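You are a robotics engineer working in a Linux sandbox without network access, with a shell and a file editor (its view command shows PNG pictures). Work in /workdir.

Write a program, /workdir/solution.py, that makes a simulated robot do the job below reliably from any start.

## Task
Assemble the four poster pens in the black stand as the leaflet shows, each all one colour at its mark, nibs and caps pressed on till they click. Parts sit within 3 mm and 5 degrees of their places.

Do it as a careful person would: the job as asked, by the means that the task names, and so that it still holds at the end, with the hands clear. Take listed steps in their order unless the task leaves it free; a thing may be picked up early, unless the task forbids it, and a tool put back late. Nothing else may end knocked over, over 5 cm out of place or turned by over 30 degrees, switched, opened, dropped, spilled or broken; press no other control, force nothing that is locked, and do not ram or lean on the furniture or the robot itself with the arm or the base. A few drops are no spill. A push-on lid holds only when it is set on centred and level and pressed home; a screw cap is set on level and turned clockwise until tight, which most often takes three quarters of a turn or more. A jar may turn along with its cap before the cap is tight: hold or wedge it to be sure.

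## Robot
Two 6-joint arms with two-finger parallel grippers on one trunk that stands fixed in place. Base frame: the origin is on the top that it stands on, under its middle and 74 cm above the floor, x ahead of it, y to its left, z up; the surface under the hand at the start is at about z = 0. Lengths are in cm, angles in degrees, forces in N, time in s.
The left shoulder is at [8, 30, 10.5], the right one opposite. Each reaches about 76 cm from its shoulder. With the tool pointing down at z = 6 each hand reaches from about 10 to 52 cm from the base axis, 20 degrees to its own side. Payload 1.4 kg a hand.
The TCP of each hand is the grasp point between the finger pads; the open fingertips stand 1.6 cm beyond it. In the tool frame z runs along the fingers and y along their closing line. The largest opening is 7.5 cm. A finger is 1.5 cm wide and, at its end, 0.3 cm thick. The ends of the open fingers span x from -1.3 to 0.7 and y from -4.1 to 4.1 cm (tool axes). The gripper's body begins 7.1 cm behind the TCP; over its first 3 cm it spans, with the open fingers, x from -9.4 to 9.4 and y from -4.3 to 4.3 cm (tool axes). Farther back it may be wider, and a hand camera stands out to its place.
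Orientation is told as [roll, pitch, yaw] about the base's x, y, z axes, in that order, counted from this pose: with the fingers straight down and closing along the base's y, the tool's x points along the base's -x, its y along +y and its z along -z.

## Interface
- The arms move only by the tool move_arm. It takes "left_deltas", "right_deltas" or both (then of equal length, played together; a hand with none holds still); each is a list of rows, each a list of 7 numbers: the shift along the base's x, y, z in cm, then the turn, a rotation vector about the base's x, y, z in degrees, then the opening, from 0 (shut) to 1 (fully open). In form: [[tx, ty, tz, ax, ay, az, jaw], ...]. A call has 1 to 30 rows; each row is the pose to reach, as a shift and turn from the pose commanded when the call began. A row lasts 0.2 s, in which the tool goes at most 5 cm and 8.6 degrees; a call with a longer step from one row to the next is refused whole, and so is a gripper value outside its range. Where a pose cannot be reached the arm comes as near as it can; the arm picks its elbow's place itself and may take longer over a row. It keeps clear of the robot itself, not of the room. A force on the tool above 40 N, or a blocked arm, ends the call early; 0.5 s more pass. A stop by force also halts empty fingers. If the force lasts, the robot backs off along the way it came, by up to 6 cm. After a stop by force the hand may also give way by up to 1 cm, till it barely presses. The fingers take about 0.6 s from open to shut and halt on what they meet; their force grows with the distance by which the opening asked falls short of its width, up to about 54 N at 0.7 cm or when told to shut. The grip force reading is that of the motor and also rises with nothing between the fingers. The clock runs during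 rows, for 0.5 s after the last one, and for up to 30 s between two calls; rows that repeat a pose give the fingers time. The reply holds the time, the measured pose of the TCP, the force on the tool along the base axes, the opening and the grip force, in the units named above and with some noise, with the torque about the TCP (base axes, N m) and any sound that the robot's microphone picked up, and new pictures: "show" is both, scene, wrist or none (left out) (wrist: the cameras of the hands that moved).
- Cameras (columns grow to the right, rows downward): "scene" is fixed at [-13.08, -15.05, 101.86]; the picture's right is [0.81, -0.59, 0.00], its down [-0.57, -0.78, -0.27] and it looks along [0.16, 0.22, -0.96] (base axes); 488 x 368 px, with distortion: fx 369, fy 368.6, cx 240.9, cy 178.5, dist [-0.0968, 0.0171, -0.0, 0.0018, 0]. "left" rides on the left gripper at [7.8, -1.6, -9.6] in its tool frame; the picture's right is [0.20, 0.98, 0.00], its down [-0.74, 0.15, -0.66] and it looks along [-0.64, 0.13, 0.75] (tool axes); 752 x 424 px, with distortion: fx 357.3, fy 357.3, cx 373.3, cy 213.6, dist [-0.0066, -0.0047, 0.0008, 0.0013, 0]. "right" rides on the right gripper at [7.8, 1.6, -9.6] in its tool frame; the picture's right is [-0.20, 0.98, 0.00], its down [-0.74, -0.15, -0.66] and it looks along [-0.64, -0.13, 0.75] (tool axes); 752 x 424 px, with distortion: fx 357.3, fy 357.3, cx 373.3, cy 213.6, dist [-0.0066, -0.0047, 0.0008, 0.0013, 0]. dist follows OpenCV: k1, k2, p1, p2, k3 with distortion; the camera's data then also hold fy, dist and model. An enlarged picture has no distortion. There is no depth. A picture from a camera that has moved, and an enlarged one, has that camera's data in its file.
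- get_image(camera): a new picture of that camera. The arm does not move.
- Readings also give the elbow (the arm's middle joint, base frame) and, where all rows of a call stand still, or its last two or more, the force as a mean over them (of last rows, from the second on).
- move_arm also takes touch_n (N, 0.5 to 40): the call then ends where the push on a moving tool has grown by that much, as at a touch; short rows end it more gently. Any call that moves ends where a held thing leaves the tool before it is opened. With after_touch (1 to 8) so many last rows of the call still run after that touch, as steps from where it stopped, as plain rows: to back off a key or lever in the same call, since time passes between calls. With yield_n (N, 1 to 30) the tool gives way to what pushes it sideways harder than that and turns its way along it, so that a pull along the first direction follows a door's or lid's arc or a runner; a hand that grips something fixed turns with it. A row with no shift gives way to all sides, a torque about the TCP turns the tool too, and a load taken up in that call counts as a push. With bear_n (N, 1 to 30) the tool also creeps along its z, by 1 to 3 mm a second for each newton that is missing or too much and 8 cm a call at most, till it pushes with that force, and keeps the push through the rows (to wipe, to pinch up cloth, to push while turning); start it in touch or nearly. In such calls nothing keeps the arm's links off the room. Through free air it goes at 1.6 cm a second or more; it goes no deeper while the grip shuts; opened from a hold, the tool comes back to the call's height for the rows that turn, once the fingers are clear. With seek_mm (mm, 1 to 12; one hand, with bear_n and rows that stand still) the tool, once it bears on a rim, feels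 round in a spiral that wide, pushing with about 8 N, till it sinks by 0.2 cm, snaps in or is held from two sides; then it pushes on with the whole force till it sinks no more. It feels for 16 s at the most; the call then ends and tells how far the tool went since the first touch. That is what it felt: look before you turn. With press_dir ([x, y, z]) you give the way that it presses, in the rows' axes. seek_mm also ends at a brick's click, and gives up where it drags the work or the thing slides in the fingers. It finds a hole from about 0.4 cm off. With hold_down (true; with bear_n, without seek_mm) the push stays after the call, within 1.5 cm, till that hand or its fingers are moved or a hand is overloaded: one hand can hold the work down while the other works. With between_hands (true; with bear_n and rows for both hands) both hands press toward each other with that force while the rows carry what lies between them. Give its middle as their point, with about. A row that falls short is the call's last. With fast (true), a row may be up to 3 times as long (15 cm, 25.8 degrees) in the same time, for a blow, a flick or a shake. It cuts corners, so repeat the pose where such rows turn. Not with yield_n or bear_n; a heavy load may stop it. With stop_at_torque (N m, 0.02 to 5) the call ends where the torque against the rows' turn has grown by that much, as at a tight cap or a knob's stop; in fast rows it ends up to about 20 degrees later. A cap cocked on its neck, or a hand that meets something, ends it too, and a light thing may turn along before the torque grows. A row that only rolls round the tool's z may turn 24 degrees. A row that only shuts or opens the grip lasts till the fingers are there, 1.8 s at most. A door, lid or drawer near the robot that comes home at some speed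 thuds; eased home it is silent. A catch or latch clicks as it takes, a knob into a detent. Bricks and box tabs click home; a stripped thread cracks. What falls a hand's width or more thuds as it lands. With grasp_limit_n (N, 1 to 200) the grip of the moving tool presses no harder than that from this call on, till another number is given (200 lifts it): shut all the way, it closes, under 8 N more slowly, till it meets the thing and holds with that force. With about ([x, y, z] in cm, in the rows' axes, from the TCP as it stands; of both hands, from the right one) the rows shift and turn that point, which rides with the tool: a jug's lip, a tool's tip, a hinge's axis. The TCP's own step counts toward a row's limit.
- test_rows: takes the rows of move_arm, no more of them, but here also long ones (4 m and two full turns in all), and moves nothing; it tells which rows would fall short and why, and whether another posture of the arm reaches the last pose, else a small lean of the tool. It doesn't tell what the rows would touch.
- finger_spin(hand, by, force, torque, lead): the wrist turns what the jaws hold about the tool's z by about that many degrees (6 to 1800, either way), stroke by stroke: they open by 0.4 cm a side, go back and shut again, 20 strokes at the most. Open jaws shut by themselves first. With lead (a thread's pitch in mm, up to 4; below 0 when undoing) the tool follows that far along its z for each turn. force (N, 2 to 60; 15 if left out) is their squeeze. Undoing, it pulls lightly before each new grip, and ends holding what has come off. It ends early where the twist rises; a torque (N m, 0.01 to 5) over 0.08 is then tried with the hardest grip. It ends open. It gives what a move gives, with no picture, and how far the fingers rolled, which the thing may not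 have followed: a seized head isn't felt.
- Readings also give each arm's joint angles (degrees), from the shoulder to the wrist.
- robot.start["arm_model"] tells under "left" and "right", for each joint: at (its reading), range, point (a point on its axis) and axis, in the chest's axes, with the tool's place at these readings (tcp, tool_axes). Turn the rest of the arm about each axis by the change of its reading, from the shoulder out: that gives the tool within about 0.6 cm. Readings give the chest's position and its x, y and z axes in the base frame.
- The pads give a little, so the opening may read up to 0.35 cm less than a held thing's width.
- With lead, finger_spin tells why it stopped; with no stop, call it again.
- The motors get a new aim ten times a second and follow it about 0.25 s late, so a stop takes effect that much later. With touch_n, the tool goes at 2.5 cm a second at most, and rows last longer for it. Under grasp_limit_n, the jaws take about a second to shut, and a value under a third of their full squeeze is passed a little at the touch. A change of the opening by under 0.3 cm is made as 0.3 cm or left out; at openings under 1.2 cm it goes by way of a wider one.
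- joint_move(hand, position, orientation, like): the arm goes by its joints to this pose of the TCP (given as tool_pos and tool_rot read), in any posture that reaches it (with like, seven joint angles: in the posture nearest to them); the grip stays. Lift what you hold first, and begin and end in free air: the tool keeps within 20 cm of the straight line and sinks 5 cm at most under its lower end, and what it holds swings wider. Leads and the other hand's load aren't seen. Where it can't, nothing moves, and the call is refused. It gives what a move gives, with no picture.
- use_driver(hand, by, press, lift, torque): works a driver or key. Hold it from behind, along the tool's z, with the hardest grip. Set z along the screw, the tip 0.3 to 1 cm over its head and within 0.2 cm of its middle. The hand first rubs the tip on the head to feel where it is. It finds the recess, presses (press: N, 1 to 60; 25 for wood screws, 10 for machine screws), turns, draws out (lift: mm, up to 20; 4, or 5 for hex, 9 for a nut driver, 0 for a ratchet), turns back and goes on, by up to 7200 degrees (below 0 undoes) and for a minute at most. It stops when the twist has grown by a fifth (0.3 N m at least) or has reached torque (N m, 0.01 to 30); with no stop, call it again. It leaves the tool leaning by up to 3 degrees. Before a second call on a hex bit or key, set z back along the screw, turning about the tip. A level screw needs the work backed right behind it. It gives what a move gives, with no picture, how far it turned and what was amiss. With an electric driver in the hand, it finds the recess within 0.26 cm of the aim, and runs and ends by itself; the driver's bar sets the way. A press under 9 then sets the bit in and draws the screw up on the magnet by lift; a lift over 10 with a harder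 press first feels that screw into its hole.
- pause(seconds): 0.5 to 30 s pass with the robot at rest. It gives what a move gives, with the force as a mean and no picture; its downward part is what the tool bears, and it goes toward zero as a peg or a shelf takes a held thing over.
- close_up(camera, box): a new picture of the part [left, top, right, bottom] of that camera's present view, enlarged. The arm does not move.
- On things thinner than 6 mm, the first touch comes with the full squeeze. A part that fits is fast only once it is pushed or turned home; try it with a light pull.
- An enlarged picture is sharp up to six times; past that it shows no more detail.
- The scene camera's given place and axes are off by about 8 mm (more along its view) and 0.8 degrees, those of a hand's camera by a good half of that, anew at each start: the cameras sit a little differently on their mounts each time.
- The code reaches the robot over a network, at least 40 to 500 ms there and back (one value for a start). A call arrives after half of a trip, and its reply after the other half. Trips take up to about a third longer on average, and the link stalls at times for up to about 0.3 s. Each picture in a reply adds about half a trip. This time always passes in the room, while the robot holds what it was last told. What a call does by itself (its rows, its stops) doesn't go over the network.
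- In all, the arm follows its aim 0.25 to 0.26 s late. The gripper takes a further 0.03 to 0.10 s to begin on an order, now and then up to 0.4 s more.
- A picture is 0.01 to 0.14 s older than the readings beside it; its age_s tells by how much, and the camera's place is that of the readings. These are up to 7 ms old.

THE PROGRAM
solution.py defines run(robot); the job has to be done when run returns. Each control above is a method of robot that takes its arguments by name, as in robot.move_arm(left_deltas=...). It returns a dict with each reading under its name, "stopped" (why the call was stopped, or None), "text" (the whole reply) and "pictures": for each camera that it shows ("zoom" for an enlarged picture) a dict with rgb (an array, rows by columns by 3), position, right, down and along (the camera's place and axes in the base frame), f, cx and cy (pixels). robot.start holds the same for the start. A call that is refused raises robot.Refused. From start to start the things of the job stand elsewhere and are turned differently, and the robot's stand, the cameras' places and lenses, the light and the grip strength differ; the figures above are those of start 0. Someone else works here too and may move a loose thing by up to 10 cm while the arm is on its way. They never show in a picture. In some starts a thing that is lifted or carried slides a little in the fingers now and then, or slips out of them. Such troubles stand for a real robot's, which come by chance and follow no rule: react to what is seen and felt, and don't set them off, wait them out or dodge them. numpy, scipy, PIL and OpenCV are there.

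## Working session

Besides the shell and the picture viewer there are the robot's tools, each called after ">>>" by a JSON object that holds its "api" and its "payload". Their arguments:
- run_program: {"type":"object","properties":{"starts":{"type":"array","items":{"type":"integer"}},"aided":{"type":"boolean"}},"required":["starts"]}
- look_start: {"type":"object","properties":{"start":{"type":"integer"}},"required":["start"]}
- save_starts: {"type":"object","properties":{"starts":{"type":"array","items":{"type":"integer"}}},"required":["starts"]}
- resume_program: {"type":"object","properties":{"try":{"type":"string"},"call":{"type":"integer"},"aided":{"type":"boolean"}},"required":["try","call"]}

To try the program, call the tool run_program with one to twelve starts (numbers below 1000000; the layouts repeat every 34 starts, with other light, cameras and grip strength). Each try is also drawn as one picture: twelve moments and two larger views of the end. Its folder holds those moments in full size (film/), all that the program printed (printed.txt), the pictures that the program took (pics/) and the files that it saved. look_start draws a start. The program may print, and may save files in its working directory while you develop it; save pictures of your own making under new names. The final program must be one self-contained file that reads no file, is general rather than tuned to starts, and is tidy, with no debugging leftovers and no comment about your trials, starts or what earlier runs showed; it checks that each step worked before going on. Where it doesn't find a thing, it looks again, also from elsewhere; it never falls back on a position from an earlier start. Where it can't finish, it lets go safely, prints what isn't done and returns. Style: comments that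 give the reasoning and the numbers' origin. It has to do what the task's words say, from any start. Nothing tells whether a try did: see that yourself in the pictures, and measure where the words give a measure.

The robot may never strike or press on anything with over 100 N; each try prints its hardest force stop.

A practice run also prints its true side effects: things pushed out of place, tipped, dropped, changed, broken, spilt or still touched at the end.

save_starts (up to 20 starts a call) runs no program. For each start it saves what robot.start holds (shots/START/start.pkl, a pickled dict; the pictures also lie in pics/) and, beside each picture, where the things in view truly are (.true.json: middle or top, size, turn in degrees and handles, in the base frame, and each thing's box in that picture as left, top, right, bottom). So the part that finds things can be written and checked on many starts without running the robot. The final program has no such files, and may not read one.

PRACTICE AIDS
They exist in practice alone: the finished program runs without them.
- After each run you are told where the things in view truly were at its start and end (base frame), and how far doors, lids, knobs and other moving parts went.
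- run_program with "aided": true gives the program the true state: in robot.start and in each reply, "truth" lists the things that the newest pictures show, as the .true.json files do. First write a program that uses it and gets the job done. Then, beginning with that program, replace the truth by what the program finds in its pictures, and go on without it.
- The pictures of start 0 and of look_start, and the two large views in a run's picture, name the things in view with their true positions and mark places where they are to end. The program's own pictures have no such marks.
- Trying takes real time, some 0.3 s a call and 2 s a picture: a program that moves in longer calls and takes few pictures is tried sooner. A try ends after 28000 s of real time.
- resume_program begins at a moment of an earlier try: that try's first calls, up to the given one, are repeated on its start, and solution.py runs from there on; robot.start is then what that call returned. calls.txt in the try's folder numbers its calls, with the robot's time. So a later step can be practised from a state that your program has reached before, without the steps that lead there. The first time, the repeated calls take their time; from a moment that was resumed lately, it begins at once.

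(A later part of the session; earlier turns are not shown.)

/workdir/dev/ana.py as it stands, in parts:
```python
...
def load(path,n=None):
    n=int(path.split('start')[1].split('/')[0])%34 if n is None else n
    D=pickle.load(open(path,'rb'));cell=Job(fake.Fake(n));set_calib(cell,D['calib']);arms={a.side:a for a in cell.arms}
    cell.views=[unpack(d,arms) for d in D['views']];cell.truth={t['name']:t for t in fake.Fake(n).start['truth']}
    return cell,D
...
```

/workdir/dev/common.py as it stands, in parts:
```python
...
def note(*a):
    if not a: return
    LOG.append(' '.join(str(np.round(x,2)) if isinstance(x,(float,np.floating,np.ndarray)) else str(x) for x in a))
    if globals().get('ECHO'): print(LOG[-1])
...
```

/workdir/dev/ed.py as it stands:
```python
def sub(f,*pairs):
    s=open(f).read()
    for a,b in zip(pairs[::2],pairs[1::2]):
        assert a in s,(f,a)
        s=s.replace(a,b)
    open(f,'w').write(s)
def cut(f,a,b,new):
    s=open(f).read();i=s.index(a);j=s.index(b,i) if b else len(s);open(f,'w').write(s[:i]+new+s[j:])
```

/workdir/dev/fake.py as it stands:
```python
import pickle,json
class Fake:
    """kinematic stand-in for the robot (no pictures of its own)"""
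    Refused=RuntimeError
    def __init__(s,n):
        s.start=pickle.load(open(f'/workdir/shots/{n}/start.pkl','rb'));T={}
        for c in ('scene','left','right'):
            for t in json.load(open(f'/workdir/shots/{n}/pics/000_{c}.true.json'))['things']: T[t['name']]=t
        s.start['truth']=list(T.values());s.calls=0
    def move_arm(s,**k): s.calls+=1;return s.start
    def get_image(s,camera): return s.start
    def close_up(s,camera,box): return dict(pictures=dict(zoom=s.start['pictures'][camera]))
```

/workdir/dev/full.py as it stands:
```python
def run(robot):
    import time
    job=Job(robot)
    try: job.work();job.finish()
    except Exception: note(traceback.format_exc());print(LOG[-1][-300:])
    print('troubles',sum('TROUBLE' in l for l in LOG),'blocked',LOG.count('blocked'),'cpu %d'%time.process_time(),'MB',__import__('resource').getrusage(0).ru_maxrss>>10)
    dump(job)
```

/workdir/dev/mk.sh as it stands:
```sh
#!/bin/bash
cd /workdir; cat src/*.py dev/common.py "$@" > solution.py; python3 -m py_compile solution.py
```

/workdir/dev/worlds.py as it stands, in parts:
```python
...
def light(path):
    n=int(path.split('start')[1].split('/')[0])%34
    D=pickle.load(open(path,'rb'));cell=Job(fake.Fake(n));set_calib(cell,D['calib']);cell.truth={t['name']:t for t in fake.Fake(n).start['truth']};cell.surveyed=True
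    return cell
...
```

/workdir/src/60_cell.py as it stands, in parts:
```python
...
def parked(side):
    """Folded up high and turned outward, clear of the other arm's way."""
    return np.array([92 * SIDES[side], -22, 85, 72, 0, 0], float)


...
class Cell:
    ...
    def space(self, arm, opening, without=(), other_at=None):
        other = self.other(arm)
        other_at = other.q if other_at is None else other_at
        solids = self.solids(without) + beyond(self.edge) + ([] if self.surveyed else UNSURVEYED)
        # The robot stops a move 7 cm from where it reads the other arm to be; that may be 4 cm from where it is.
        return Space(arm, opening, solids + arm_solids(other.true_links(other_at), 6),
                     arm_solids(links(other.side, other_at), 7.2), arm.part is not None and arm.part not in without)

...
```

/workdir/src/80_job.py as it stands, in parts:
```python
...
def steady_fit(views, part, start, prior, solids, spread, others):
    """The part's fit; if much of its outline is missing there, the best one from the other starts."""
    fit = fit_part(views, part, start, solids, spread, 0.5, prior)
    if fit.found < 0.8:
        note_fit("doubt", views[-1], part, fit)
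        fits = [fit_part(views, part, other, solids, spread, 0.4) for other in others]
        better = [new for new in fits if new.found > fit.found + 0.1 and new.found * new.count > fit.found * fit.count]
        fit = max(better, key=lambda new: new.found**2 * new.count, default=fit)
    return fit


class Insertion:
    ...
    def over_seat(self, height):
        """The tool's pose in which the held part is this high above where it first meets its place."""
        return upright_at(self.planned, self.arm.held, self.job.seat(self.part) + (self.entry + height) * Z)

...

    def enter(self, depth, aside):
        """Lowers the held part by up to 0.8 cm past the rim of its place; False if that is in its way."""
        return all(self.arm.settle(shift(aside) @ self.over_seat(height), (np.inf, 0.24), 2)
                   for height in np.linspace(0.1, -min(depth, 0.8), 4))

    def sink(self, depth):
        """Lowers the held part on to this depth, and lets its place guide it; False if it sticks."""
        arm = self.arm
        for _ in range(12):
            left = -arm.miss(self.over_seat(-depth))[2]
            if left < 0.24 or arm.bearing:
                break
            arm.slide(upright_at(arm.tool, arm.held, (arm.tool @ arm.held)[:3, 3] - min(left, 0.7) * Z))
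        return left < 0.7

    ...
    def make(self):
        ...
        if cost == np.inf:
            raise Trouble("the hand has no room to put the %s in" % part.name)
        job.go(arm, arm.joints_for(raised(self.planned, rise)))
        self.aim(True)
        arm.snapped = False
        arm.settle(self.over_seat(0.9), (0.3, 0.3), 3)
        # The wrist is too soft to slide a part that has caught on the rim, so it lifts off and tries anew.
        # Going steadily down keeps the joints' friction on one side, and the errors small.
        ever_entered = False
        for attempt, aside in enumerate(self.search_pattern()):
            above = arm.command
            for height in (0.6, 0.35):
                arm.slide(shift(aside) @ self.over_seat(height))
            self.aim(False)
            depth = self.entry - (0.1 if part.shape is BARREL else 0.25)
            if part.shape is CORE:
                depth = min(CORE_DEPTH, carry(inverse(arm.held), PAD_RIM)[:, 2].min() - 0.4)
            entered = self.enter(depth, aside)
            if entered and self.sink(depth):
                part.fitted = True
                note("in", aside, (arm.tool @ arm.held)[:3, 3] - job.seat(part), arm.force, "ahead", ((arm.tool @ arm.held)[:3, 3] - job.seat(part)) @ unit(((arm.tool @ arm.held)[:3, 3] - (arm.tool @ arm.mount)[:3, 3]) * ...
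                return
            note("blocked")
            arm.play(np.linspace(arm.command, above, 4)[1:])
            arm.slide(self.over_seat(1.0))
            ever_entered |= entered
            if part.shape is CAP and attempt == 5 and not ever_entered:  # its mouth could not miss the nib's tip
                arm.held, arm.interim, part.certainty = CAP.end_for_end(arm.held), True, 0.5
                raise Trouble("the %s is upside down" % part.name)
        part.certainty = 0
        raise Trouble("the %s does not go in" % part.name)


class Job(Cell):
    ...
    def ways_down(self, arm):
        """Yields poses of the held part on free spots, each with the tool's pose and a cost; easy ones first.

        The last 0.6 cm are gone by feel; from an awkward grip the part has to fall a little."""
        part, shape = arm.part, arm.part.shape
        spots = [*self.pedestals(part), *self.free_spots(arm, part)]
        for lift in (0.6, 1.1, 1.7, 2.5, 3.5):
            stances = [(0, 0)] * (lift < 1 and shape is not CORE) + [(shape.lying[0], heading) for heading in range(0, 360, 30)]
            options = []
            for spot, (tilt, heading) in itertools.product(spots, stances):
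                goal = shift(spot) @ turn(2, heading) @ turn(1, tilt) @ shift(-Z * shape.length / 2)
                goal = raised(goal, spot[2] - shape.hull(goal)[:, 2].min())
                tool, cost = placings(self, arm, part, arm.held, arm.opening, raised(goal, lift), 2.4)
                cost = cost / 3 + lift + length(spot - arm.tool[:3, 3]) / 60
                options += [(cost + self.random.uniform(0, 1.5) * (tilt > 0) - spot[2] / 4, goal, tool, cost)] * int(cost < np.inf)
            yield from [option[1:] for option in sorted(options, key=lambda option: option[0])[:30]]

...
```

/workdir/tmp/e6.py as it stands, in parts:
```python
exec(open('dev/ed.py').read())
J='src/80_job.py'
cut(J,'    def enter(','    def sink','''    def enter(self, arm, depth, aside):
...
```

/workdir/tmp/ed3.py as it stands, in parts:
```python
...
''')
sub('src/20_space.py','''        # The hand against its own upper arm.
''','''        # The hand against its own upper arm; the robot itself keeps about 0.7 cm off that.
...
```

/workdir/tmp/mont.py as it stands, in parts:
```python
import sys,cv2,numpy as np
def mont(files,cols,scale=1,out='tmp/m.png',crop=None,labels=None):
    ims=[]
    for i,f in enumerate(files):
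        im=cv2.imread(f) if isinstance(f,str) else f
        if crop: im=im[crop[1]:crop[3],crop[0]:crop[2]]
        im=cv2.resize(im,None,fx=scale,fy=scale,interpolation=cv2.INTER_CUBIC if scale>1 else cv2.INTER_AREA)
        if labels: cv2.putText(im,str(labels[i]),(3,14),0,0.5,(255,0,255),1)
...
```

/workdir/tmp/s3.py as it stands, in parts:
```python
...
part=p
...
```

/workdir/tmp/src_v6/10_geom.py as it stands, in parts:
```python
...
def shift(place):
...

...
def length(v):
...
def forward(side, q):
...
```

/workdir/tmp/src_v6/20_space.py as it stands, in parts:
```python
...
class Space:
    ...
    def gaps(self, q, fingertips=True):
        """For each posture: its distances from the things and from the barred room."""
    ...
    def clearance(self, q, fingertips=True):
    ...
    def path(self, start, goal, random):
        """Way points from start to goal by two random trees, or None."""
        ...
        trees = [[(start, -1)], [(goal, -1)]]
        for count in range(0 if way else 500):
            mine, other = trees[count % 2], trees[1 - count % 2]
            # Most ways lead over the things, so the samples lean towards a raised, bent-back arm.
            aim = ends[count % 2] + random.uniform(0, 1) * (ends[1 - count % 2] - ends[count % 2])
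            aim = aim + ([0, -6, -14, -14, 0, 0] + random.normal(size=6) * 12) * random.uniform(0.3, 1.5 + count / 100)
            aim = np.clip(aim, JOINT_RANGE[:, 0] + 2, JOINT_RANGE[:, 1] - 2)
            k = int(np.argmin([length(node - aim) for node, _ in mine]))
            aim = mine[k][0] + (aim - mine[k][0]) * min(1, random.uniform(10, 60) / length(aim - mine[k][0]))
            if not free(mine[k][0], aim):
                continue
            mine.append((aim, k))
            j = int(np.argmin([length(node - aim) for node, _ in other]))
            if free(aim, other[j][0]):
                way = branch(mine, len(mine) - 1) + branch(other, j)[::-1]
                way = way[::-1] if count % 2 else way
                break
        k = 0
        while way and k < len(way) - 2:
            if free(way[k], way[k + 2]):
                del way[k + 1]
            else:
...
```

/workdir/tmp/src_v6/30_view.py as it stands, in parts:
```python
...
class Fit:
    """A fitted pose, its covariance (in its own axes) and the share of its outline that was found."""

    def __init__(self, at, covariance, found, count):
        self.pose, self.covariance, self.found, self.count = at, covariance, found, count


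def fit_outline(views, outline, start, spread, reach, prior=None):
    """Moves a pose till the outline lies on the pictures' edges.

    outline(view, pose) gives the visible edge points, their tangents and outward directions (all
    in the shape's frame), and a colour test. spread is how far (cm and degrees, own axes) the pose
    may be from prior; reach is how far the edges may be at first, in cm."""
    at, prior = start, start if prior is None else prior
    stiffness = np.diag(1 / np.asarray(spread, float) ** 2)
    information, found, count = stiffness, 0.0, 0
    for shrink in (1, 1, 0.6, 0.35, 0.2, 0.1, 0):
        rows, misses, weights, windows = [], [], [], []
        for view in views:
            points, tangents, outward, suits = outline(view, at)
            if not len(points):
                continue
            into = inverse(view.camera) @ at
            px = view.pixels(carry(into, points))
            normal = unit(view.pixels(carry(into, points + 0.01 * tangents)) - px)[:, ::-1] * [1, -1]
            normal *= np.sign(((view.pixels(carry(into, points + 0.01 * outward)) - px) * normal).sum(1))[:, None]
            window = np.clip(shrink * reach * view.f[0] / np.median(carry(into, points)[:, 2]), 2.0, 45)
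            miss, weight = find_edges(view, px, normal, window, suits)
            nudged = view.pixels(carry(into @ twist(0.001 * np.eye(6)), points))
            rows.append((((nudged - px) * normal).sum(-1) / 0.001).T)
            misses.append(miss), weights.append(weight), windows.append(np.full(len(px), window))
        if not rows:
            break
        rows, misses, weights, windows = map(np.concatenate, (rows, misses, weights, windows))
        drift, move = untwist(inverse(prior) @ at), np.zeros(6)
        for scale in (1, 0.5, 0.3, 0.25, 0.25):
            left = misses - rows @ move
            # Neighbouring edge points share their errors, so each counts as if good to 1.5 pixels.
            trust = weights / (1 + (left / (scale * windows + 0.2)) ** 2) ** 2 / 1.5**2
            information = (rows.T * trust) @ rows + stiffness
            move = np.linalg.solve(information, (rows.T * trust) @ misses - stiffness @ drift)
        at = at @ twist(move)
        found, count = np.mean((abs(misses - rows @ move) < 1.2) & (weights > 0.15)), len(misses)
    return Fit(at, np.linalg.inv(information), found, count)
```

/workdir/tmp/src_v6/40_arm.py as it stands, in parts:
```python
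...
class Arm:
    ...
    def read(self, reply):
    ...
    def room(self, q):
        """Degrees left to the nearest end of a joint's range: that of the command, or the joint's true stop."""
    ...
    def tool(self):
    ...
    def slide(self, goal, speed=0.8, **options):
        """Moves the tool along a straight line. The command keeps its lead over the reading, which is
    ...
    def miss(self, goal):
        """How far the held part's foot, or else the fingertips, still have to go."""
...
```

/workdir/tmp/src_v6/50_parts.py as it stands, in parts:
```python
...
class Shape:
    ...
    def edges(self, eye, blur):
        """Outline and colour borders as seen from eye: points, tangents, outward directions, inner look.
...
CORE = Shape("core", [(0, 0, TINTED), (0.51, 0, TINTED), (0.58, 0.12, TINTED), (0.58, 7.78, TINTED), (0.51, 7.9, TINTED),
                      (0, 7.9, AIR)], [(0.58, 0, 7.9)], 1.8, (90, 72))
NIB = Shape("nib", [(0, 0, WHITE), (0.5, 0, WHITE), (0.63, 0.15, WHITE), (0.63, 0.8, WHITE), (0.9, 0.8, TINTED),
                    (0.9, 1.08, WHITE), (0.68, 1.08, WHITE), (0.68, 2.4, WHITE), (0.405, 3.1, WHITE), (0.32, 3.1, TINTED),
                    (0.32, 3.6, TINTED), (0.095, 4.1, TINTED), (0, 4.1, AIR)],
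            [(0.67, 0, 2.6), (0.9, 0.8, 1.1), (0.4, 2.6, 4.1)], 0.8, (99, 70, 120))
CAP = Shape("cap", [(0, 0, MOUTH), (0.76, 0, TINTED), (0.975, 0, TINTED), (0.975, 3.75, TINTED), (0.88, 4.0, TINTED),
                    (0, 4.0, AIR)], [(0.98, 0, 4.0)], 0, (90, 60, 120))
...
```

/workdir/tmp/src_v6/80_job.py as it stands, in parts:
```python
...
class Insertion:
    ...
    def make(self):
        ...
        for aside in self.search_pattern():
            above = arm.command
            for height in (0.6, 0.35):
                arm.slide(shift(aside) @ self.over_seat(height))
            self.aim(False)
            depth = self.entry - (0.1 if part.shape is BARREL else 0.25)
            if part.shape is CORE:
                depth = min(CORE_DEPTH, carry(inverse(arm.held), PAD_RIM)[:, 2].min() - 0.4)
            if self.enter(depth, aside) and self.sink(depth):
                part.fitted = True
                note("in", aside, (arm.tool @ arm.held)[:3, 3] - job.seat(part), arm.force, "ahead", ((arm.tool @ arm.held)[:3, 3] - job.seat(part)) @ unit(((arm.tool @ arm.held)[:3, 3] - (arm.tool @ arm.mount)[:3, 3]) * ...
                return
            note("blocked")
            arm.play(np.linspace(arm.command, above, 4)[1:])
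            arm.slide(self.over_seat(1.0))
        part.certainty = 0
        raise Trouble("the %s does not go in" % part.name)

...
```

View /workdir/tmp/a.png

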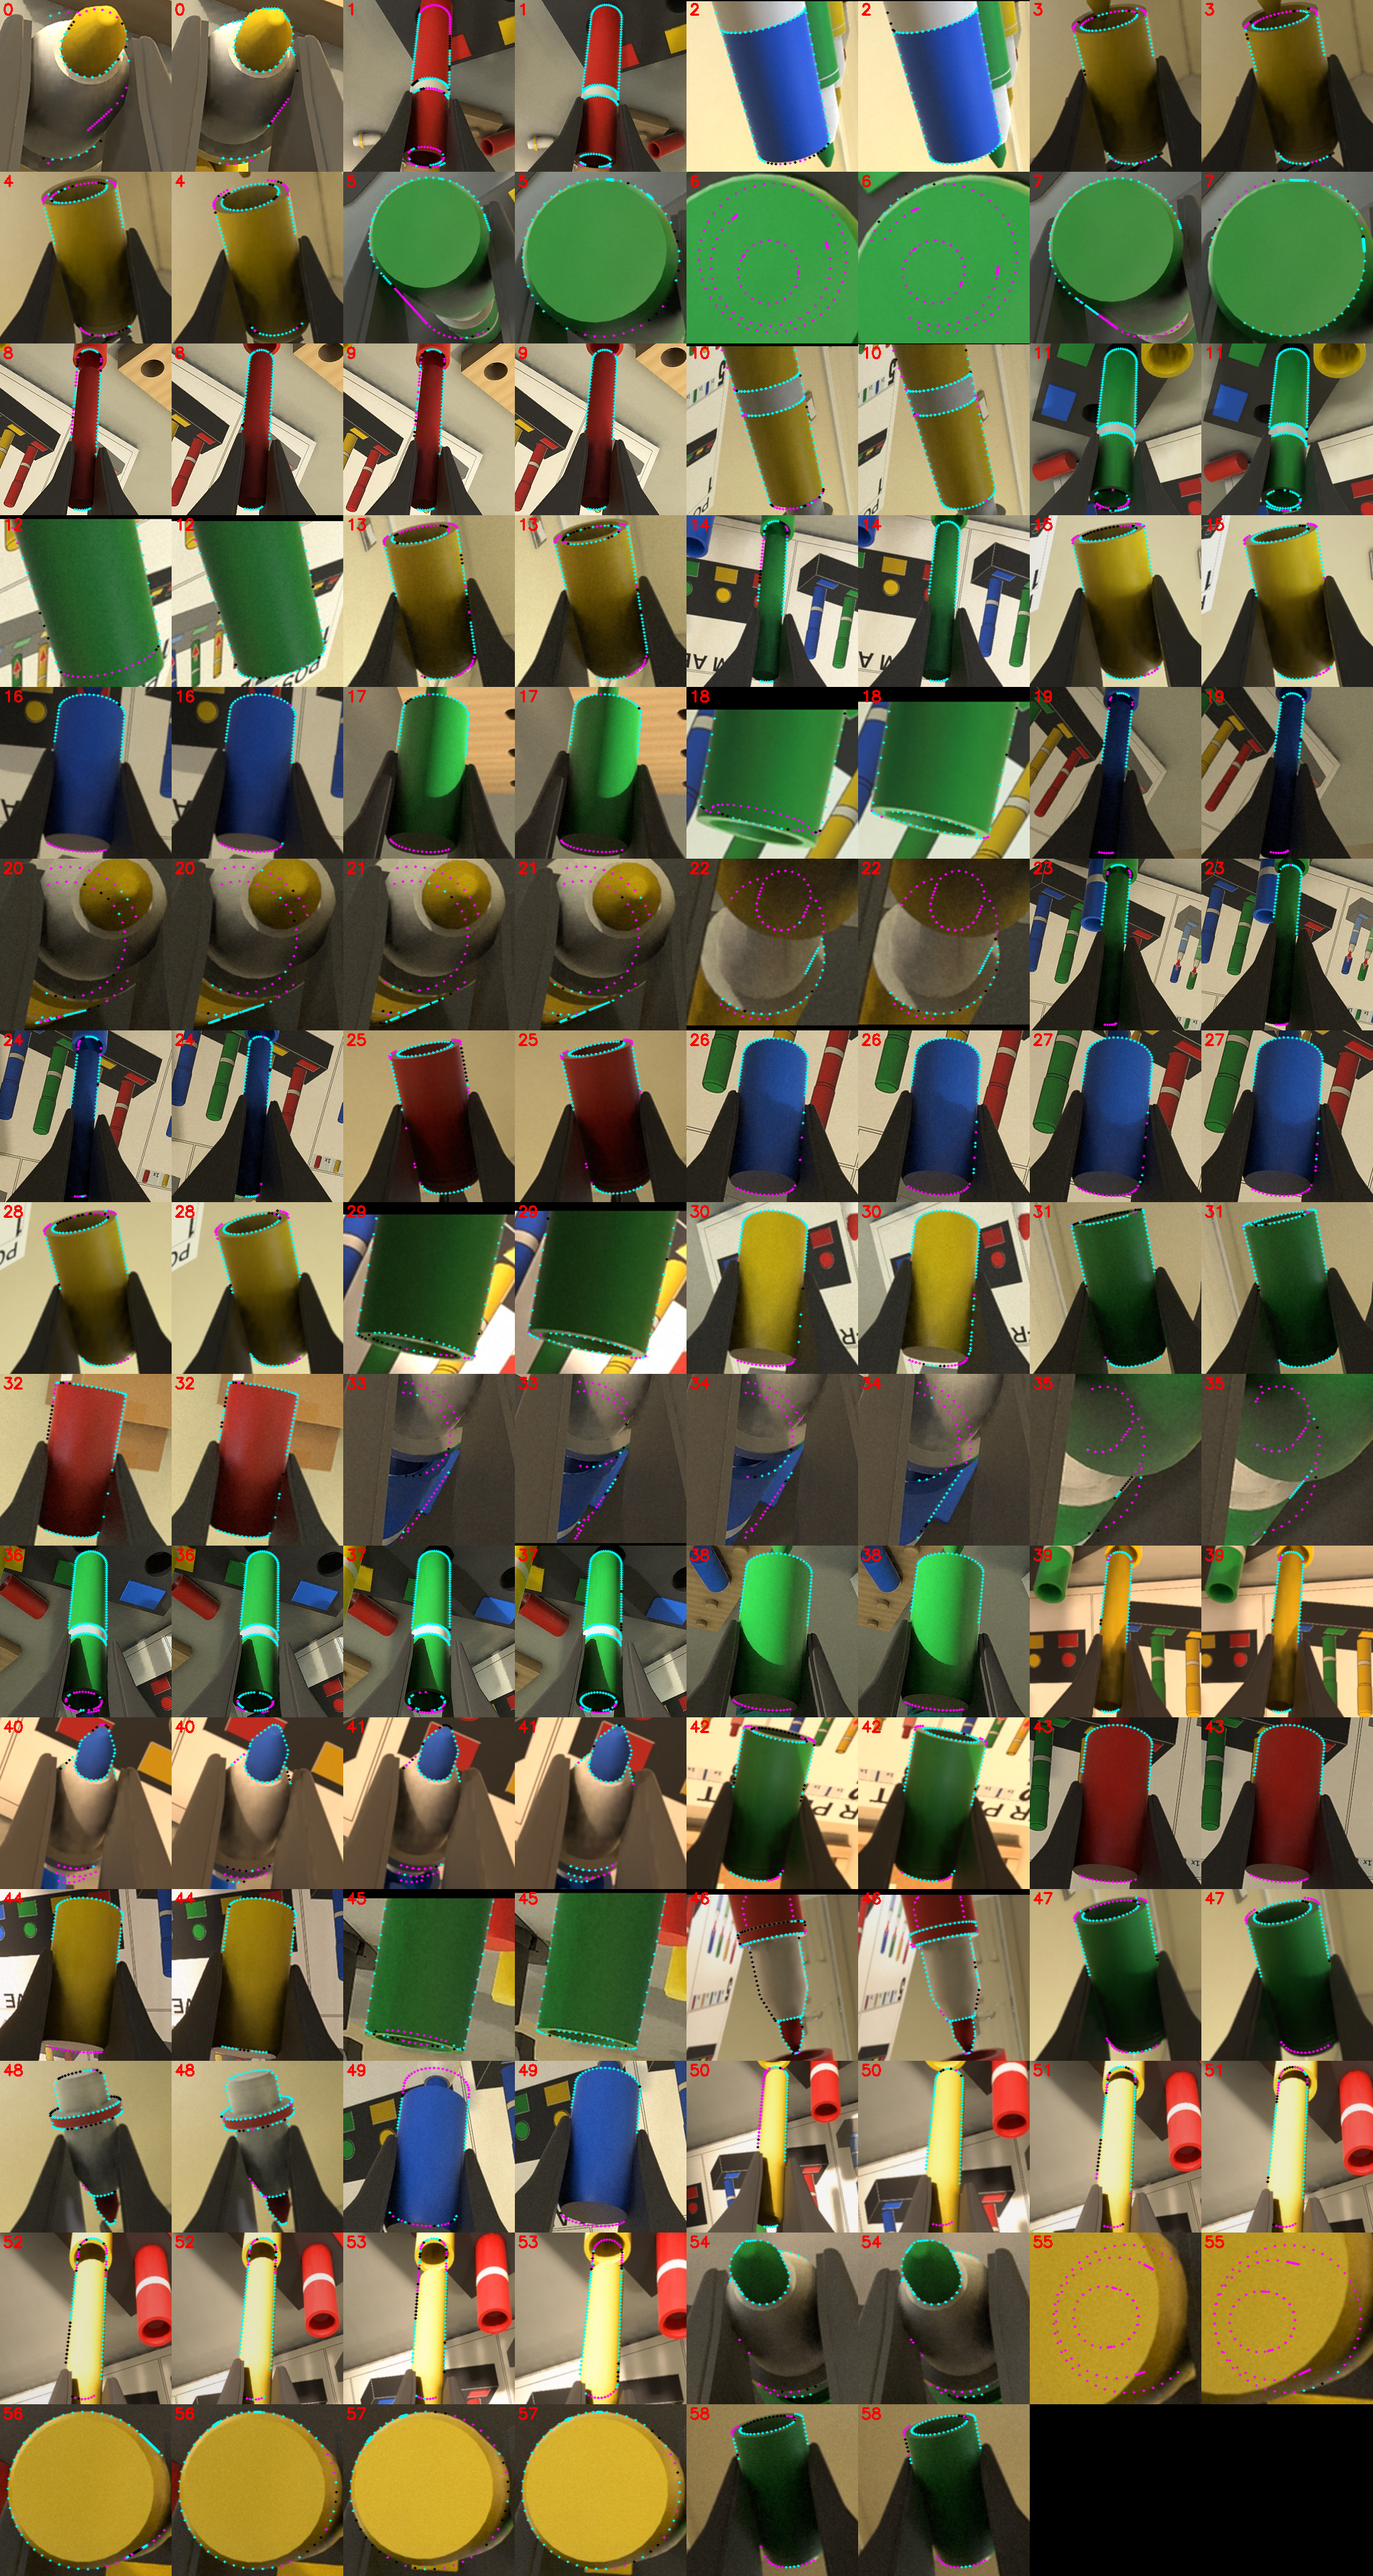

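```bash
cd /workdir && cat > tmp/i3.py <<'E'
exec(open('/workdir/dev/ana.py').read())
D=pickle.load(open('/workdir/runs/035_start87/state.pkl','rb'));L=open('/workdir/runs/035_start87/log.txt').read().split('\n')
import itertools
for n,g in itertools.groupby(D['trace'],key=lambda t:t[3]):
    g=list(g)
    if 618<n<760 and len(g)>1: print(n,[ (round(t[5][2],1),round(float((forward(t[0],t[1])-forward(t[0],t[2]))[2,3]),1)) for t in g])
E
python3 tmp/i3.py | cut -c1-200
cat > tmp/i4.py <<'E'
exec(open('/workdir/dev/worlds.py').read())
cell=light('/workdir/runs/035_start76/nib.pkl');c0=light('/workdir/runs/035_start76/core.pkl')
for k,p in cell.parts.items():
    if p.shape is NIB and p.colour==2: p.pose=c0.parts[k].pose;p.fitted=False
arm=cell.arms[0];cell.arms[1].q=parked('right')
for q in ([-106.8,-0.39,135.34,82.18,48.82,-46.38],[-106.58,-1.18,133.73,85.14,48.91,-46.37]):
    q=np.array(q);arm.q=q;sp=cell.space(arm,2.45);print(sp.gaps(q),arm.room(q),arm.tool[:3,3],arm.errors)
    for j in range(6): print(j,[sp.gaps(q+s*np.eye(6)[j])[0] for s in (-5,-2,2,5)])
    for goal in ([-46.12,-21.02,110.9,73.57,4.16,15.42],parked('left')):
        t=time.time();print(sp.gaps(np.array(goal)),[sp.path(q,np.array(goal),cell.random) is not None for _ in range(5)],time.time()-t)
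E
python3 tmp/i4.py
```

```text
623 [(-0.3, -0.0), (-0.7, 0.1)]
630 [(0.7, -0.4), (1.4, -0.7)]
631 [(-1.3, -0.0), (0.5, 0.3)]
632 [(-0.3, 0.0), (-0.6, 0.0)]
639 [(0.1, -0.5), (0.8, -0.6), (0.4, -0.4), (0.5, -0.1)]
640 [(-1.1, 0.3), (-1.2, 0.4)]
641 [(0.0, 0.2), (-0.7, -0.2)]
647 [(1.8, -0.7), (1.0, -0.8), (1.3, -0.5), (1.1, -0.3)]
648 [(-1.2, 0.0), (0.6, 0.1)]
649 [(-0.1, 0.0), (0.4, -0.0)]
655 [(1.7, -0.5), (1.3, -0.8)]
656 [(-0.9, 0.2), (-0.4, 0.2)]
657 [(0.8, 0.1), (-0.2, 0.1)]
663 [(0.5, -0.3), (0.4, -0.7)]
664 [(-1.0, 0.2), (-0.7, 0.3)]
665 [(0.5, 0.0), (0.6, 0.0)]
671 [(0.8, -0.5), (1.3, -0.8)]
672 [(1.2, 0.2), (-0.8, 0.1)]
674 [(-1.0, 0.1), (-0.4, 0.1)]
678 [(-0.9, -0.4), (-0.7, -0.3)]
679 [(-0.1, -0.2), (0.3, 0.1), (1.1, -0.3), (1.1, -0.7), (0.7, -1.3), (0.0, -0.2), (-0.9, -0.0), (0.3, 0.8), (-0.6, 0.2)]
680 [(3.2, 0.3), (0.5, -0.3), (1.1, -0.0), (-0.5, 0.1), (0.7, 0.1), (-0.5, 0.1)]
688 [(0.9, -0.3), (0.6, -0.2), (0.4, -0.1), (0.0, -0.1)]
690 [(-0.5, 0.2), (-0.2, 0.0), (0.9, 0.0), (-0.8, -0.0)]
696 [(0.2, -0.1), (0.9, -0.1)]
701 [(1.7, -0.4), (1.9, -0.6)]
702 [(-0.6, 0.4), (-1.9, 0.2)]
703 [(0.4, -0.2), (0.7, -0.3)]
708 [(2.3, -0.6), (2.9, -0.8), (3.5, -1.3), (4.5, -1.5)]
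709 [(-0.2, 0.2), (-0.8, -0.0)]
710 [(0.8, -0.3), (-0.9, -0.2)]
715 [(1.4, -0.4), (3.0, -0.9), (4.0, -1.3)]
716 [(0.1, -0.1), (0.1, -0.1)]
717 [(-0.3, -0.2), (0.8, -0.3)]
722 [(1.8, -0.5), (2.1, -0.7), (3.5, -1.0), (3.3, -1.4)]
723 [(-1.7, 0.0), (-0.9, -0.2)]
724 [(1.0, -0.1), (-0.2, -0.1)]
729 [(-0.1, -0.2), (2.0, -0.5), (2.1, -0.9), (4.6, -1.4)]
730 [(-0.4, 0.3), (-0.3, 0.1)]
731 [(0.7, -0.1), (0.4, -0.0)]
736 [(1.4, -0.3), (1.7, -0.5), (3.2, -0.9), (3.9, -1.4)]
737 [(-2.4, 0.1), (0.6, 0.0)]
739 [(0.6, 0.0), (-0.8, 0.2)]
742 [(-0.2, 0.1), (0.8, -0.0)]
743 [(-0.1, -0.1), (0.1, -0.2), (2.2, -0.3), (5.3, -0.7), (9.1, -1.2), (0.0, -0.2), (-0.4, 0.1), (-0.7, 0.4)]
744 [(-0.5, 0.2), (-1.1, 0.1), (-0.1, 0.2), (-0.2, 0.2)]
752 [(-0.1, -0.1), (1.1, -0.3), (0.0, -0.2), (0.1, -0.2)]
754 [(0.0, 0.2), (-0.6, 0.3), (-0.6, 0.3)]
[[0.58 2.11]] 5.819999999999993 [15.9  14.42 12.79] [-0.13  0.17  0.24 -1.85  0.9   0.82]
0 [array([-0.47,  3.  ]), array([0.73, 2.55]), array([0.37, 1.9 ]), array([0.31, 2.07])]
1 [array([0.95, 3.  ]), array([0.7 , 2.42]), array([0.49, 1.85]), array([-0.25,  0.16])]
2 [array([-1.26, -1.52]), array([-0.18,  0.61]), array([1.04, 3.  ]), array([-0.15,  2.55])]
3 [array([-0.22,  0.44]), array([0.25, 1.44]), array([0.9 , 2.78]), array([1.15, 3.  ])]
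4 [array([0.57, 2.11]), array([0.57, 2.11]), array([0.58, 2.11]), array([0.58, 2.11])]
5 [array([0.58, 2.11]), array([0.58, 2.11]), array([0.58, 2.11]), array([0.58, 2.11])]
[[1.86 3.  ]] [False, False, False, False, False] 31.68685793876648
[[3. 3.]] [False, False, False, False, False] 29.01066827774048
[[0.47 2.  ]] 2.8599999999999994 [15.94 14.39 13.83] [-0.13  0.17  0.24 -1.85  0.9   0.82]
0 [array([-0.42,  3.  ]), array([0.76, 2.37]), array([0.31, 1.88]), array([0.31, 2.18])]
1 [array([0.96, 3.  ]), array([0.64, 2.41]), array([0.34, 1.67]), array([0.02, 1.03])]
2 [array([-1.29, -1.42]), array([-0.25,  0.58]), array([1.22, 3.  ]), array([0.11, 3.  ])]
3 [array([-0.34,  0.32]), array([0.15, 1.33]), array([0.8 , 2.68]), array([-9., -9.])]
4 [array([0.47, 2.  ]), array([0.47, 2.  ]), array([0.47, 2.  ]), array([0.47, 2.  ])]
5 [array([0.47, 2.  ]), array([0.47, 2.  ]), array([0.47, 2.  ]), array([0.47, 2.  ])]
[[1.86 3.  ]] [False, False, False, False, False] 24.037089347839355
[[3. 3.]] [False, False, False, False, True] 27.191519021987915
```

```bash
cd /workdir && python3 - <<'E'
exec(open('dev/ed.py').read())
sub('src/20_space.py','''            aim = mine[k][0] + (aim - mine[k][0]) * min(1, random.uniform(10, 60) / length(aim - mine[k][0]))
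''','''            aim = mine[k][0] + (aim - mine[k][0]) * min(1, random.uniform(10, 60) / length(aim - mine[k][0]))
            if count % 6 > 3 and count > 40:  # out of a tight spot only short steps lead, each to where there is more room
                k = max(random.integers(len(mine), size=2))
                steps = mine[k][0] + random.normal(size=(40, 6)) * random.uniform(1.5, 7)
                aim = steps[self.clearance(steps).argmax()]
''')
sub('src/30_view.py','''    """A fitted pose, its covariance (in its own axes) and the share of its outline that was found."""

    def __init__(self, at, covariance, found, count):
        self.pose, self.covariance, self.found, self.count = at, covariance, found, count
''','''    """A fitted pose and its covariance (in its own axes); the share of its outline's points that was
    found, the same for the edges that run across its z, and the number of points."""

    def __init__(self, at, covariance, hits, across):
        self.pose, self.covariance, self.count = at, covariance, len(hits)
        self.found, self.ends = hits.sum() / max(len(hits), 1), (hits & across).sum() / max(across.sum(), 1)
''','''    information, found, count = stiffness, 0.0, 0
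''','''    information, hits, across = stiffness, np.zeros(0, bool), np.zeros(0, bool)
''','''        rows, misses, weights, windows = [], [], [], []
''','''        edges = []
''','''            rows.append((((nudged - px) * normal).sum(-1) / 0.001).T)
            misses.append(miss), weights.append(weight), windows.append(np.full(len(px), window))
        if not rows:
            break
        rows, misses, weights, windows = map(np.concatenate, (rows, misses, weights, windows))
''','''            edges.append(((((nudged - px) * normal).sum(-1) / 0.001).T, miss, weight, np.full(len(px), window),
                          abs(tangents[:, 2]) < 0.3))
        if not edges:
            break
        rows, misses, weights, windows, across = map(np.concatenate, zip(*edges))
''','''        found, count = np.mean((abs(misses - rows @ move) < 1.2) & (weights > 0.15)), len(misses)
    return Fit(at, np.linalg.inv(information), found, count)
''','''        hits = (abs(misses - rows @ move) < 1.2) & (weights > 0.15)
    return Fit(at, np.linalg.inv(information), hits, across)
''')
sub('src/80_job.py','''    """The part's fit; if much of its outline is missing there, the best one from the other starts."""
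''','''    """The part's fit; if much of its outline is missing there, the best one from the other starts.

    A shaded side can make a part look thin, so that its sides suit a wrong distance; but its ends do not."""
''','''        better = [new for new in fits if new.found > fit.found + 0.1 and new.found * new.count > fit.found * fit.count]
''','''        better = [new for new in fits if new.found > fit.found + 0.1 and new.ends > fit.ends
                  and new.found * new.count > fit.found * fit.count]
''')
cut('src/80_job.py','    def enter(self','    def sink(','''    def enter(self, depth, aside):
        """Lowers the held part by up to 0.8 cm past the rim of its place; False if that is in its way.

        The sooner a rim is felt, the less it shifts the part; but a cap's wide mouth finds its way."""
        slack = 0.6 if self.part.shape is CAP else 0.24
        for height in np.linspace(0.1, -min(depth, 0.8), 4):
            goal = shift(aside) @ self.over_seat(height)
            if self.arm.slide(goal)[2] < -slack and (self.arm.bearing or self.arm.slide(goal)[2] < -slack):
                return False
        return True

''')
sub('src/80_job.py','''        ever_entered = False
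''','''        deepest = 0
''','''            entered = self.enter(depth, aside)
            if entered and self.sink(depth):
''','''            if self.enter(depth, aside) and self.sink(depth):
''','''            note("blocked")
''','''            note("blocked")
            deepest = max(deepest, -arm.miss(self.over_seat(0))[2] * -1)
'''.replace('-arm.miss(self.over_seat(0))[2] * -1','arm.miss(self.over_seat(0))[2]'),'''            ever_entered |= entered
            if part.shape is CAP and attempt == 5 and not ever_entered:  # its mouth could not miss the nib's tip
''','''            if part.shape is CAP and attempt == 4 and deepest < 0.7:  # its mouth could not miss the nib's tip so often
''')
E
sed -i 's/for _ in range(5)\]/for _ in range(8)]/' tmp/i4.py; python3 tmp/i4.py | grep True; sed -n 678,700p runs/035_start113/log.txt | cut -c1-200; grep -n "Fit(" src/*.py
```

```text
[[1.86 3.  ]] [True, True, True, True, True, True, True, True] 12.793707370758057
[[3. 3.]] [True, True, True, True, True, True, True, True] 14.23905324935913
[[1.86 3.  ]] [True, True, True, True, True, True, True, True] 7.025442838668823
[[3. 3.]] [True, True, True, True, True, True, True, True] 11.902860403060913
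anchor stand f1.00 n16 [-0.01  0.12 -0.03  0.05  0.   -0.06]
check #83 blue cap m0.86 f0.87 n236 [25.52 16.13 10.71] tilt 0.7
   off [ 0.1  -0.13  0.07]
plan yellow cap  right lean 73 open 3.25 cost 3.66 5.37 [ 2.07 -0.    1.92]
NO WAY right [-92.22 -22.01  85.33  71.59   0.28   0.08] [  19.05   -3.51  131.73   39.75   16.7  -100.39] [[-0.21  0.01 -0.98  2.06]
 [ 0.    1.    0.01 -0.02]
 [ 0.98  0.   -0.21  1.48]
 [ 0.    0.    0.    1.  ]]
TROUBLE the right arm found no free way 
plan green cap  right lean 91 open 3.25 cost 5.17 7.07 [ 2.11 -0.    1.02]
anchor rack f0.61 n87 [-0.15  0.15  0.02 -0.56 -0.23  0.04]
inspect #84 green cap m0.74 f0.77 n159 [ 18.81 -29.45   1.13] tilt 90.8
   rested [-0.05  0.04 -0.1 ]
   contrast 0.11
   flip green cap 1 0.77 0.76 0.74 0.74 2.58
plan green cap  right lean 91 open 3.25 cost 4.61 6.21 [ 2.11 -0.    1.02]
pick lean 91 open 3.25 cost 4.61
   miss (1 3 -15) (8 5 9) (-2 -4 3) (1 2 -12)
grip 1.88 26.0 [ 0.01 -0.01 -0.04]
   miss (12 7 19) (21 3 16) (-17 1 -21)
anchor stand f0.00 n0 [-0.  0.  0.  0.  0.  0.]
target #85 green nib m0.42 f1.00 n115 [20.37 15.49  9.6 ] tilt 1.0
   moved [-0.09  0.1  -0.07  0.09  0.6   0.  ]
src/30_view.py:193:    return Fit(at, np.linalg.inv(information), hits, across)
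```

```bash
cd /workdir && python3 - <<'E'
exec(open('dev/ed.py').read())
sub('src/80_job.py','''            stances = [(0, 0)] * (lift < 1 and shape is not CORE) + [(shape.lying[0], heading) for heading in range(0, 360, 30)]
''','''            stances = [(0, 0)] * (lift < 1) + [(shape.lying[0], heading) for heading in range(0, 360, 30)]
''','''                cost = cost / 3 + lift + length(spot - arm.tool[:3, 3]) / 60
''','''                cost = cost / 3 + lift + length(spot - arm.tool[:3, 3]) / 60 + 5 * (shape is CORE and tilt == 0)  # it topples easily
''')
E
cat > tmp/i5.py <<'E'
exec(open('/workdir/dev/worlds.py').read())
cell=light('/workdir/runs/035_start113/nib.pkl');c0=light('/workdir/runs/035_start113/cap.pkl')
for k,p in cell.parts.items():
    if p.shape is CAP and p.colour in(0,3): p.pose=c0.parts[k].pose;p.fitted=True
arm=cell.arms[1];cell.arms[0].q=parked('left');arm.q=parked('right');sp=cell.space(arm,3.1)
goal=np.array([19.05,-3.51,131.73,39.75,16.7,-100.39]);t=time.time();print(sp.gaps(goal),[sp.path(arm.q,goal,cell.random) is not None for _ in range(8)],time.time()-t)
E
python3 tmp/i5.py; sed -n 385,392p runs/035_start113/log.txt | cut -c1-160;  sed -n 455,552p runs/035_start113/log.txt | cut -c1-160; sed -n 180,200p runs/035_start83/log.txt | cut -c1-160
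```

```text
[[1.52 3.  ]] [True, True, True, True, True, True, True, True] 7.310720443725586
anchor stand f0.96 n46 [-0.07 -0.08 -0.    0.15 -0.06 -0.2 ]
check #49 blue nib m0.67 f0.82 n269 [25.44 16.2   9.58] tilt 0.7
   off [-0.06  0.14  0.09]
plan red nib  None None
plan red nib rough left lean -90 open 5.41 cost 7.06 7.06 [-0.31 -1.93  1.25]
TROUBLE there is no grip for the red nib 
plan green nib  right lean 67 open 2.66 cost 7.60 9.27 [1.72 0.   2.13]
plan green nib rough right lean -90 open 3.10 cost 0.20 0.50 [-1.2 -0.   1. ]
check #56 green nib m0.67 f0.88 n277 [20.46 15.39  9.67] tilt 0.4
   off [-0.21 -0.03  0.08]
plan red nib  None None
plan red nib rough left lean -90 open 5.41 cost 7.06 7.06 [-0.31 -1.93  1.25]
plan shove red nib right 3.07 [ 3.46 -2.    0.  ]
anchor rack f0.83 n86 [ 0.06  0.06  0.01  0.1  -0.25  0.04]
inspect #57 red nib m0.86 f0.92 n172 [ 14.76 -22.38   1.18] tilt 100.6
   rested [ 0.01  0.03 -0.07]
plan shove red nib right 4.61 [ 3.46 -2.    0.  ]
   miss (14 3 -3) (-5 -10 -18) (4 8 2) (-1 -2 11) (12 4 9) (7 14 -1) (-4 -1 1) (4 1 1) (15 12 3) (-2 4 10) (-19 -15 11)
TROUBLE there is no grip for the red nib 
seen #58 red nib m0.76 f0.85 n116 [ 17.5  -22.41   1.21] tilt 99.9
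   score 1.11
seen #58 red nib m0.75 f0.84 n117 [ 17.51 -22.43   1.26] tilt 100.0
   score 1.1
seen #58 red nib m0.36 f0.46 n118 [ 17.56 -22.3    1.97] tilt 98.6
   score 0.71
seen #59 red nib m0.78 f0.87 n134 [ 17.5  -22.41   1.12] tilt 97.4
   score 1.09
seen #59 red nib m0.78 f0.87 n134 [ 17.5  -22.4    1.12] tilt 97.4
   score 1.08
seen #59 red nib m0.77 f0.85 n136 [ 17.5  -22.43   1.05] tilt 96.9
   score 1.07
seen #60 red nib m0.85 f0.95 n160 [ 17.36 -22.55   1.4 ] tilt 101.2
   score 1.6
seen #60 red nib m0.85 f0.95 n160 [ 17.36 -22.55   1.4 ] tilt 101.3
   score 1.6
seen #60 red nib m0.84 f0.94 n161 [ 17.38 -22.51   1.33] tilt 101.1
   score 1.59
plan red nib  None None
plan red nib rough left lean -80 open 1.37 cost 8.94 9.24 [0.1  0.   1.23]
anchor rack f0.93 n45 [ 0.19 -0.14  0.2  -0.07 -0.32 -0.23]
inspect #61 red nib m0.68 f0.79 n111 [ 17.38 -22.31   1.15] tilt 98.8
   rested [-0.09 -0.08 -0.11]
plan red nib rough left lean -80 open 1.66 cost 10.36 10.36 [0.3 0.  1.2]
pick lean -80 open 1.66 cost 10.36
   miss (-2 2 -30) (-5 17 -15) (-6 17 31) (-11 17 28) (-1 -4 19) (3 -21 -5)
grip 0.0 21.3 [ 0.05 -0.44 -0.14]
   miss (4 -26 28) (0 2 -30)
TROUBLE the fingers missed the red nib 
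plan red nib  None None
plan red nib rough right lean -110 open 5.41 cost 6.13 6.43 [-0.19 -1.93  0.93]
plan shove red nib right 3.83 [ 2.83 -2.83  0.  ]
anchor rack f1.00 n44 [-0.18  0.18  0.07  0.07  0.02 -0.27]
inspect #62 red nib m0.78 f0.84 n153 [ 17.59 -22.39   1.11] tilt 100.6
   rested [ 0.   -0.01 -0.02]
plan shove red nib right 2.21 [ 3.46 -2.    0.  ]
   miss (0 -6 -17) (12 6 6) (-5 -2 8) (-4 -2 -10) (19 2 17) (20 -8 0) (0 -6 7) (0 2 1) (8 1 2) (-1 4 -1) (-11 2 -6)
TROUBLE there is no grip for the red nib 
seen #63 red nib m0.89 f0.96 n133 [ 18.77 -22.18   1.08] tilt 100.5
   score 1.24
seen #63 red nib m0.89 f0.96 n133 [ 18.77 -22.18   1.07] tilt 100.5
   score 1.24
seen #63 red nib m0.87 f0.95 n133 [ 18.78 -22.19   1.09] tilt 100.6
   score 1.22
seen #64 red nib m0.79 f0.91 n106 [ 18.97 -22.25   0.92] tilt 99.9
   score 1.7
seen #64 red nib m0.79 f0.90 n105 [ 18.97 -22.25   0.93] tilt 99.9
   score 1.7
seen #64 red nib m0.78 f0.90 n104 [ 18.98 -22.3    0.81] tilt 99.5
   score 1.69
plan red nib  None None
plan red nib rough right lean 100 open 1.90 cost 6.80 6.80 [0.1  0.   1.23]
plan shove red nib right 3.16 [ 3.46 -2.    0.  ]
anchor rack f0.98 n43 [-0.1   0.15  0.05  0.08  0.   -0.32]
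inspect #65 red nib m0.83 f0.87 n106 [ 18.82 -22.41   1.11] tilt 100.8
   rested [-0.    0.    0.01]
plan shove red nib right 2.78 [ 3.46 -2.    0.  ]
   miss (3 10 1) (3 -8 0) (-4 -1 4) (4 0 4) (29 7 17) (15 -6 -8) (20 14 -4) (-30 -8 -2) (-9 5 5) (-12 -2 -8) (-5 2 27)
TROUBLE there is no grip for the red nib 
seen #66 red nib m0.82 f0.92 n143 [ 20.32 -21.99   1.1 ] tilt 97.8
   score 1.17
seen #66 red nib m0.82 f0.92 n143 [ 20.32 -21.99   1.1 ] tilt 97.8
   score 1.17
seen #66 red nib m0.81 f0.93 n147 [ 20.34 -22.04   1.27] tilt 98.9
   score 1.16
seen #67 red nib m0.90 f0.96 n128 [ 20.26 -21.94   1.3 ] tilt 101.3
   score 1.78
seen #67 red nib m0.90 f0.96 n128 [ 20.26 -21.94   1.3 ] tilt 101.3
   score 1.78
plan red nib  None None
plan red nib rough right lean 110 open 5.41 cost 6.71 6.71 [0.19 1.93 1.18]
anchor rack f0.83 n83 [-0.04  0.28  0.33  0.07 -0.99 -0.51]
inspect #68 red nib m0.87 f0.90 n152 [ 20.01 -21.94   0.68] tilt 100.4
   rested [ 0.01 -0.22  0.43]
plan red nib rough right lean 110 open 5.41 cost 8.91 8.91 [0.19 1.93 1.18]
pick lean 110 open 5.41 cost 8.91
   miss (-1 4 4) (5 8 -18) (-2 -8 -4)
grip 3.99 14.3 [ 0.06 -0.05  0.12]
   miss (12 11 13) (-3 3 15) (1 3 -11)
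plan red nib  None None
plan red nib  right lean -59 open 2.66 cost 6.25 10.59 [-1.81  0.    2.34]
plan red nib  None None
plan red nib  right lean 85 open 2.66 cost 6.90 8.19 [ 1.87 -0.    1.34]
plan red nib  None None
plan red nib  right lean 85 open 2.66 cost 6.00 7.28 [ 1.87 -0.    1.34]
plan red nib  right lean -59 open 2.66 cost 5.38 9.72 [-1.81  0.    2.34]
plan red nib  right lean 79 open 2.66 cost 3.99 5.17 [2.03 0.   1.57]
check #21 red barrel m0.91 f0.92 n366 [24.52 18.73  0.94] tilt 0.7
   off [ 0.15 -0.04 -0.06]
plan yellow barrel  left lean 13 open 3.10 cost 0.24 0.61 [1.02 0.   8.4 ]
anchor rack f1.00 n39 [-0.06  0.08  0.04  0.04  0.08  0.02]
doubt #22 yellow barrel m0.33 f0.69 n206 [21.18 43.34  0.75] tilt 0.2
inspect #22 yellow barrel m0.33 f0.69 n206 [21.18 43.34  0.75] tilt 0.2
TROUBLE the yellow barrel is not where it was 
plan green barrel  left lean 13 open 3.10 cost 0.24 0.88 [ 1.02 -0.    8.4 ]
anchor rack f0.73 n60 [ 0.19 -0.27  0.5   0.16 -0.21  0.15]
inspect #23 green barrel m0.85 f0.90 n198 [22.12 28.64  0.14] tilt 0.7
   rested [-0.29 -0.13  0.47]
plan green barrel  left lean 13 open 3.10 cost 1.18 1.86 [1.02 0.   8.4 ]
pick lean 13 open 3.10 cost 1.18
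   miss (10 6 -10) (-4 6 -9) (0 -14 16) (2 -3 4)
grip 1.68 29.2 [0.04 0.01 0.08]
   miss (9 5 13) (-12 0 2) (2 0 -2)
anchor stand f0.89 n202 [ 0.    0.01 -0.01  0.27 -0.01 -0.06]
anchor stand f0.83 n391 [-0.01 -0.    0.01 -0.04 -0.01 -0.01]
held #24 green barrel m0.75 f0.80 n180 [14.71 16.24  6.07] tilt 1.0
   moved in hand [-0.01  0.01  0.03 -0.07 -0.22 -0.  ] off [ 0.08 -0.31  5.07]
   miss (22 -24 4) (3 1 12) (-3 5 -9) (3 -7 4)
```

```bash
cd /workdir && dev/mk.sh dev/full.py && cp src/*.py tmp/src_v6/ && df -h /workdir | tail -1
```

```text
/dev/vda        252G   11G   71G  13% /
```

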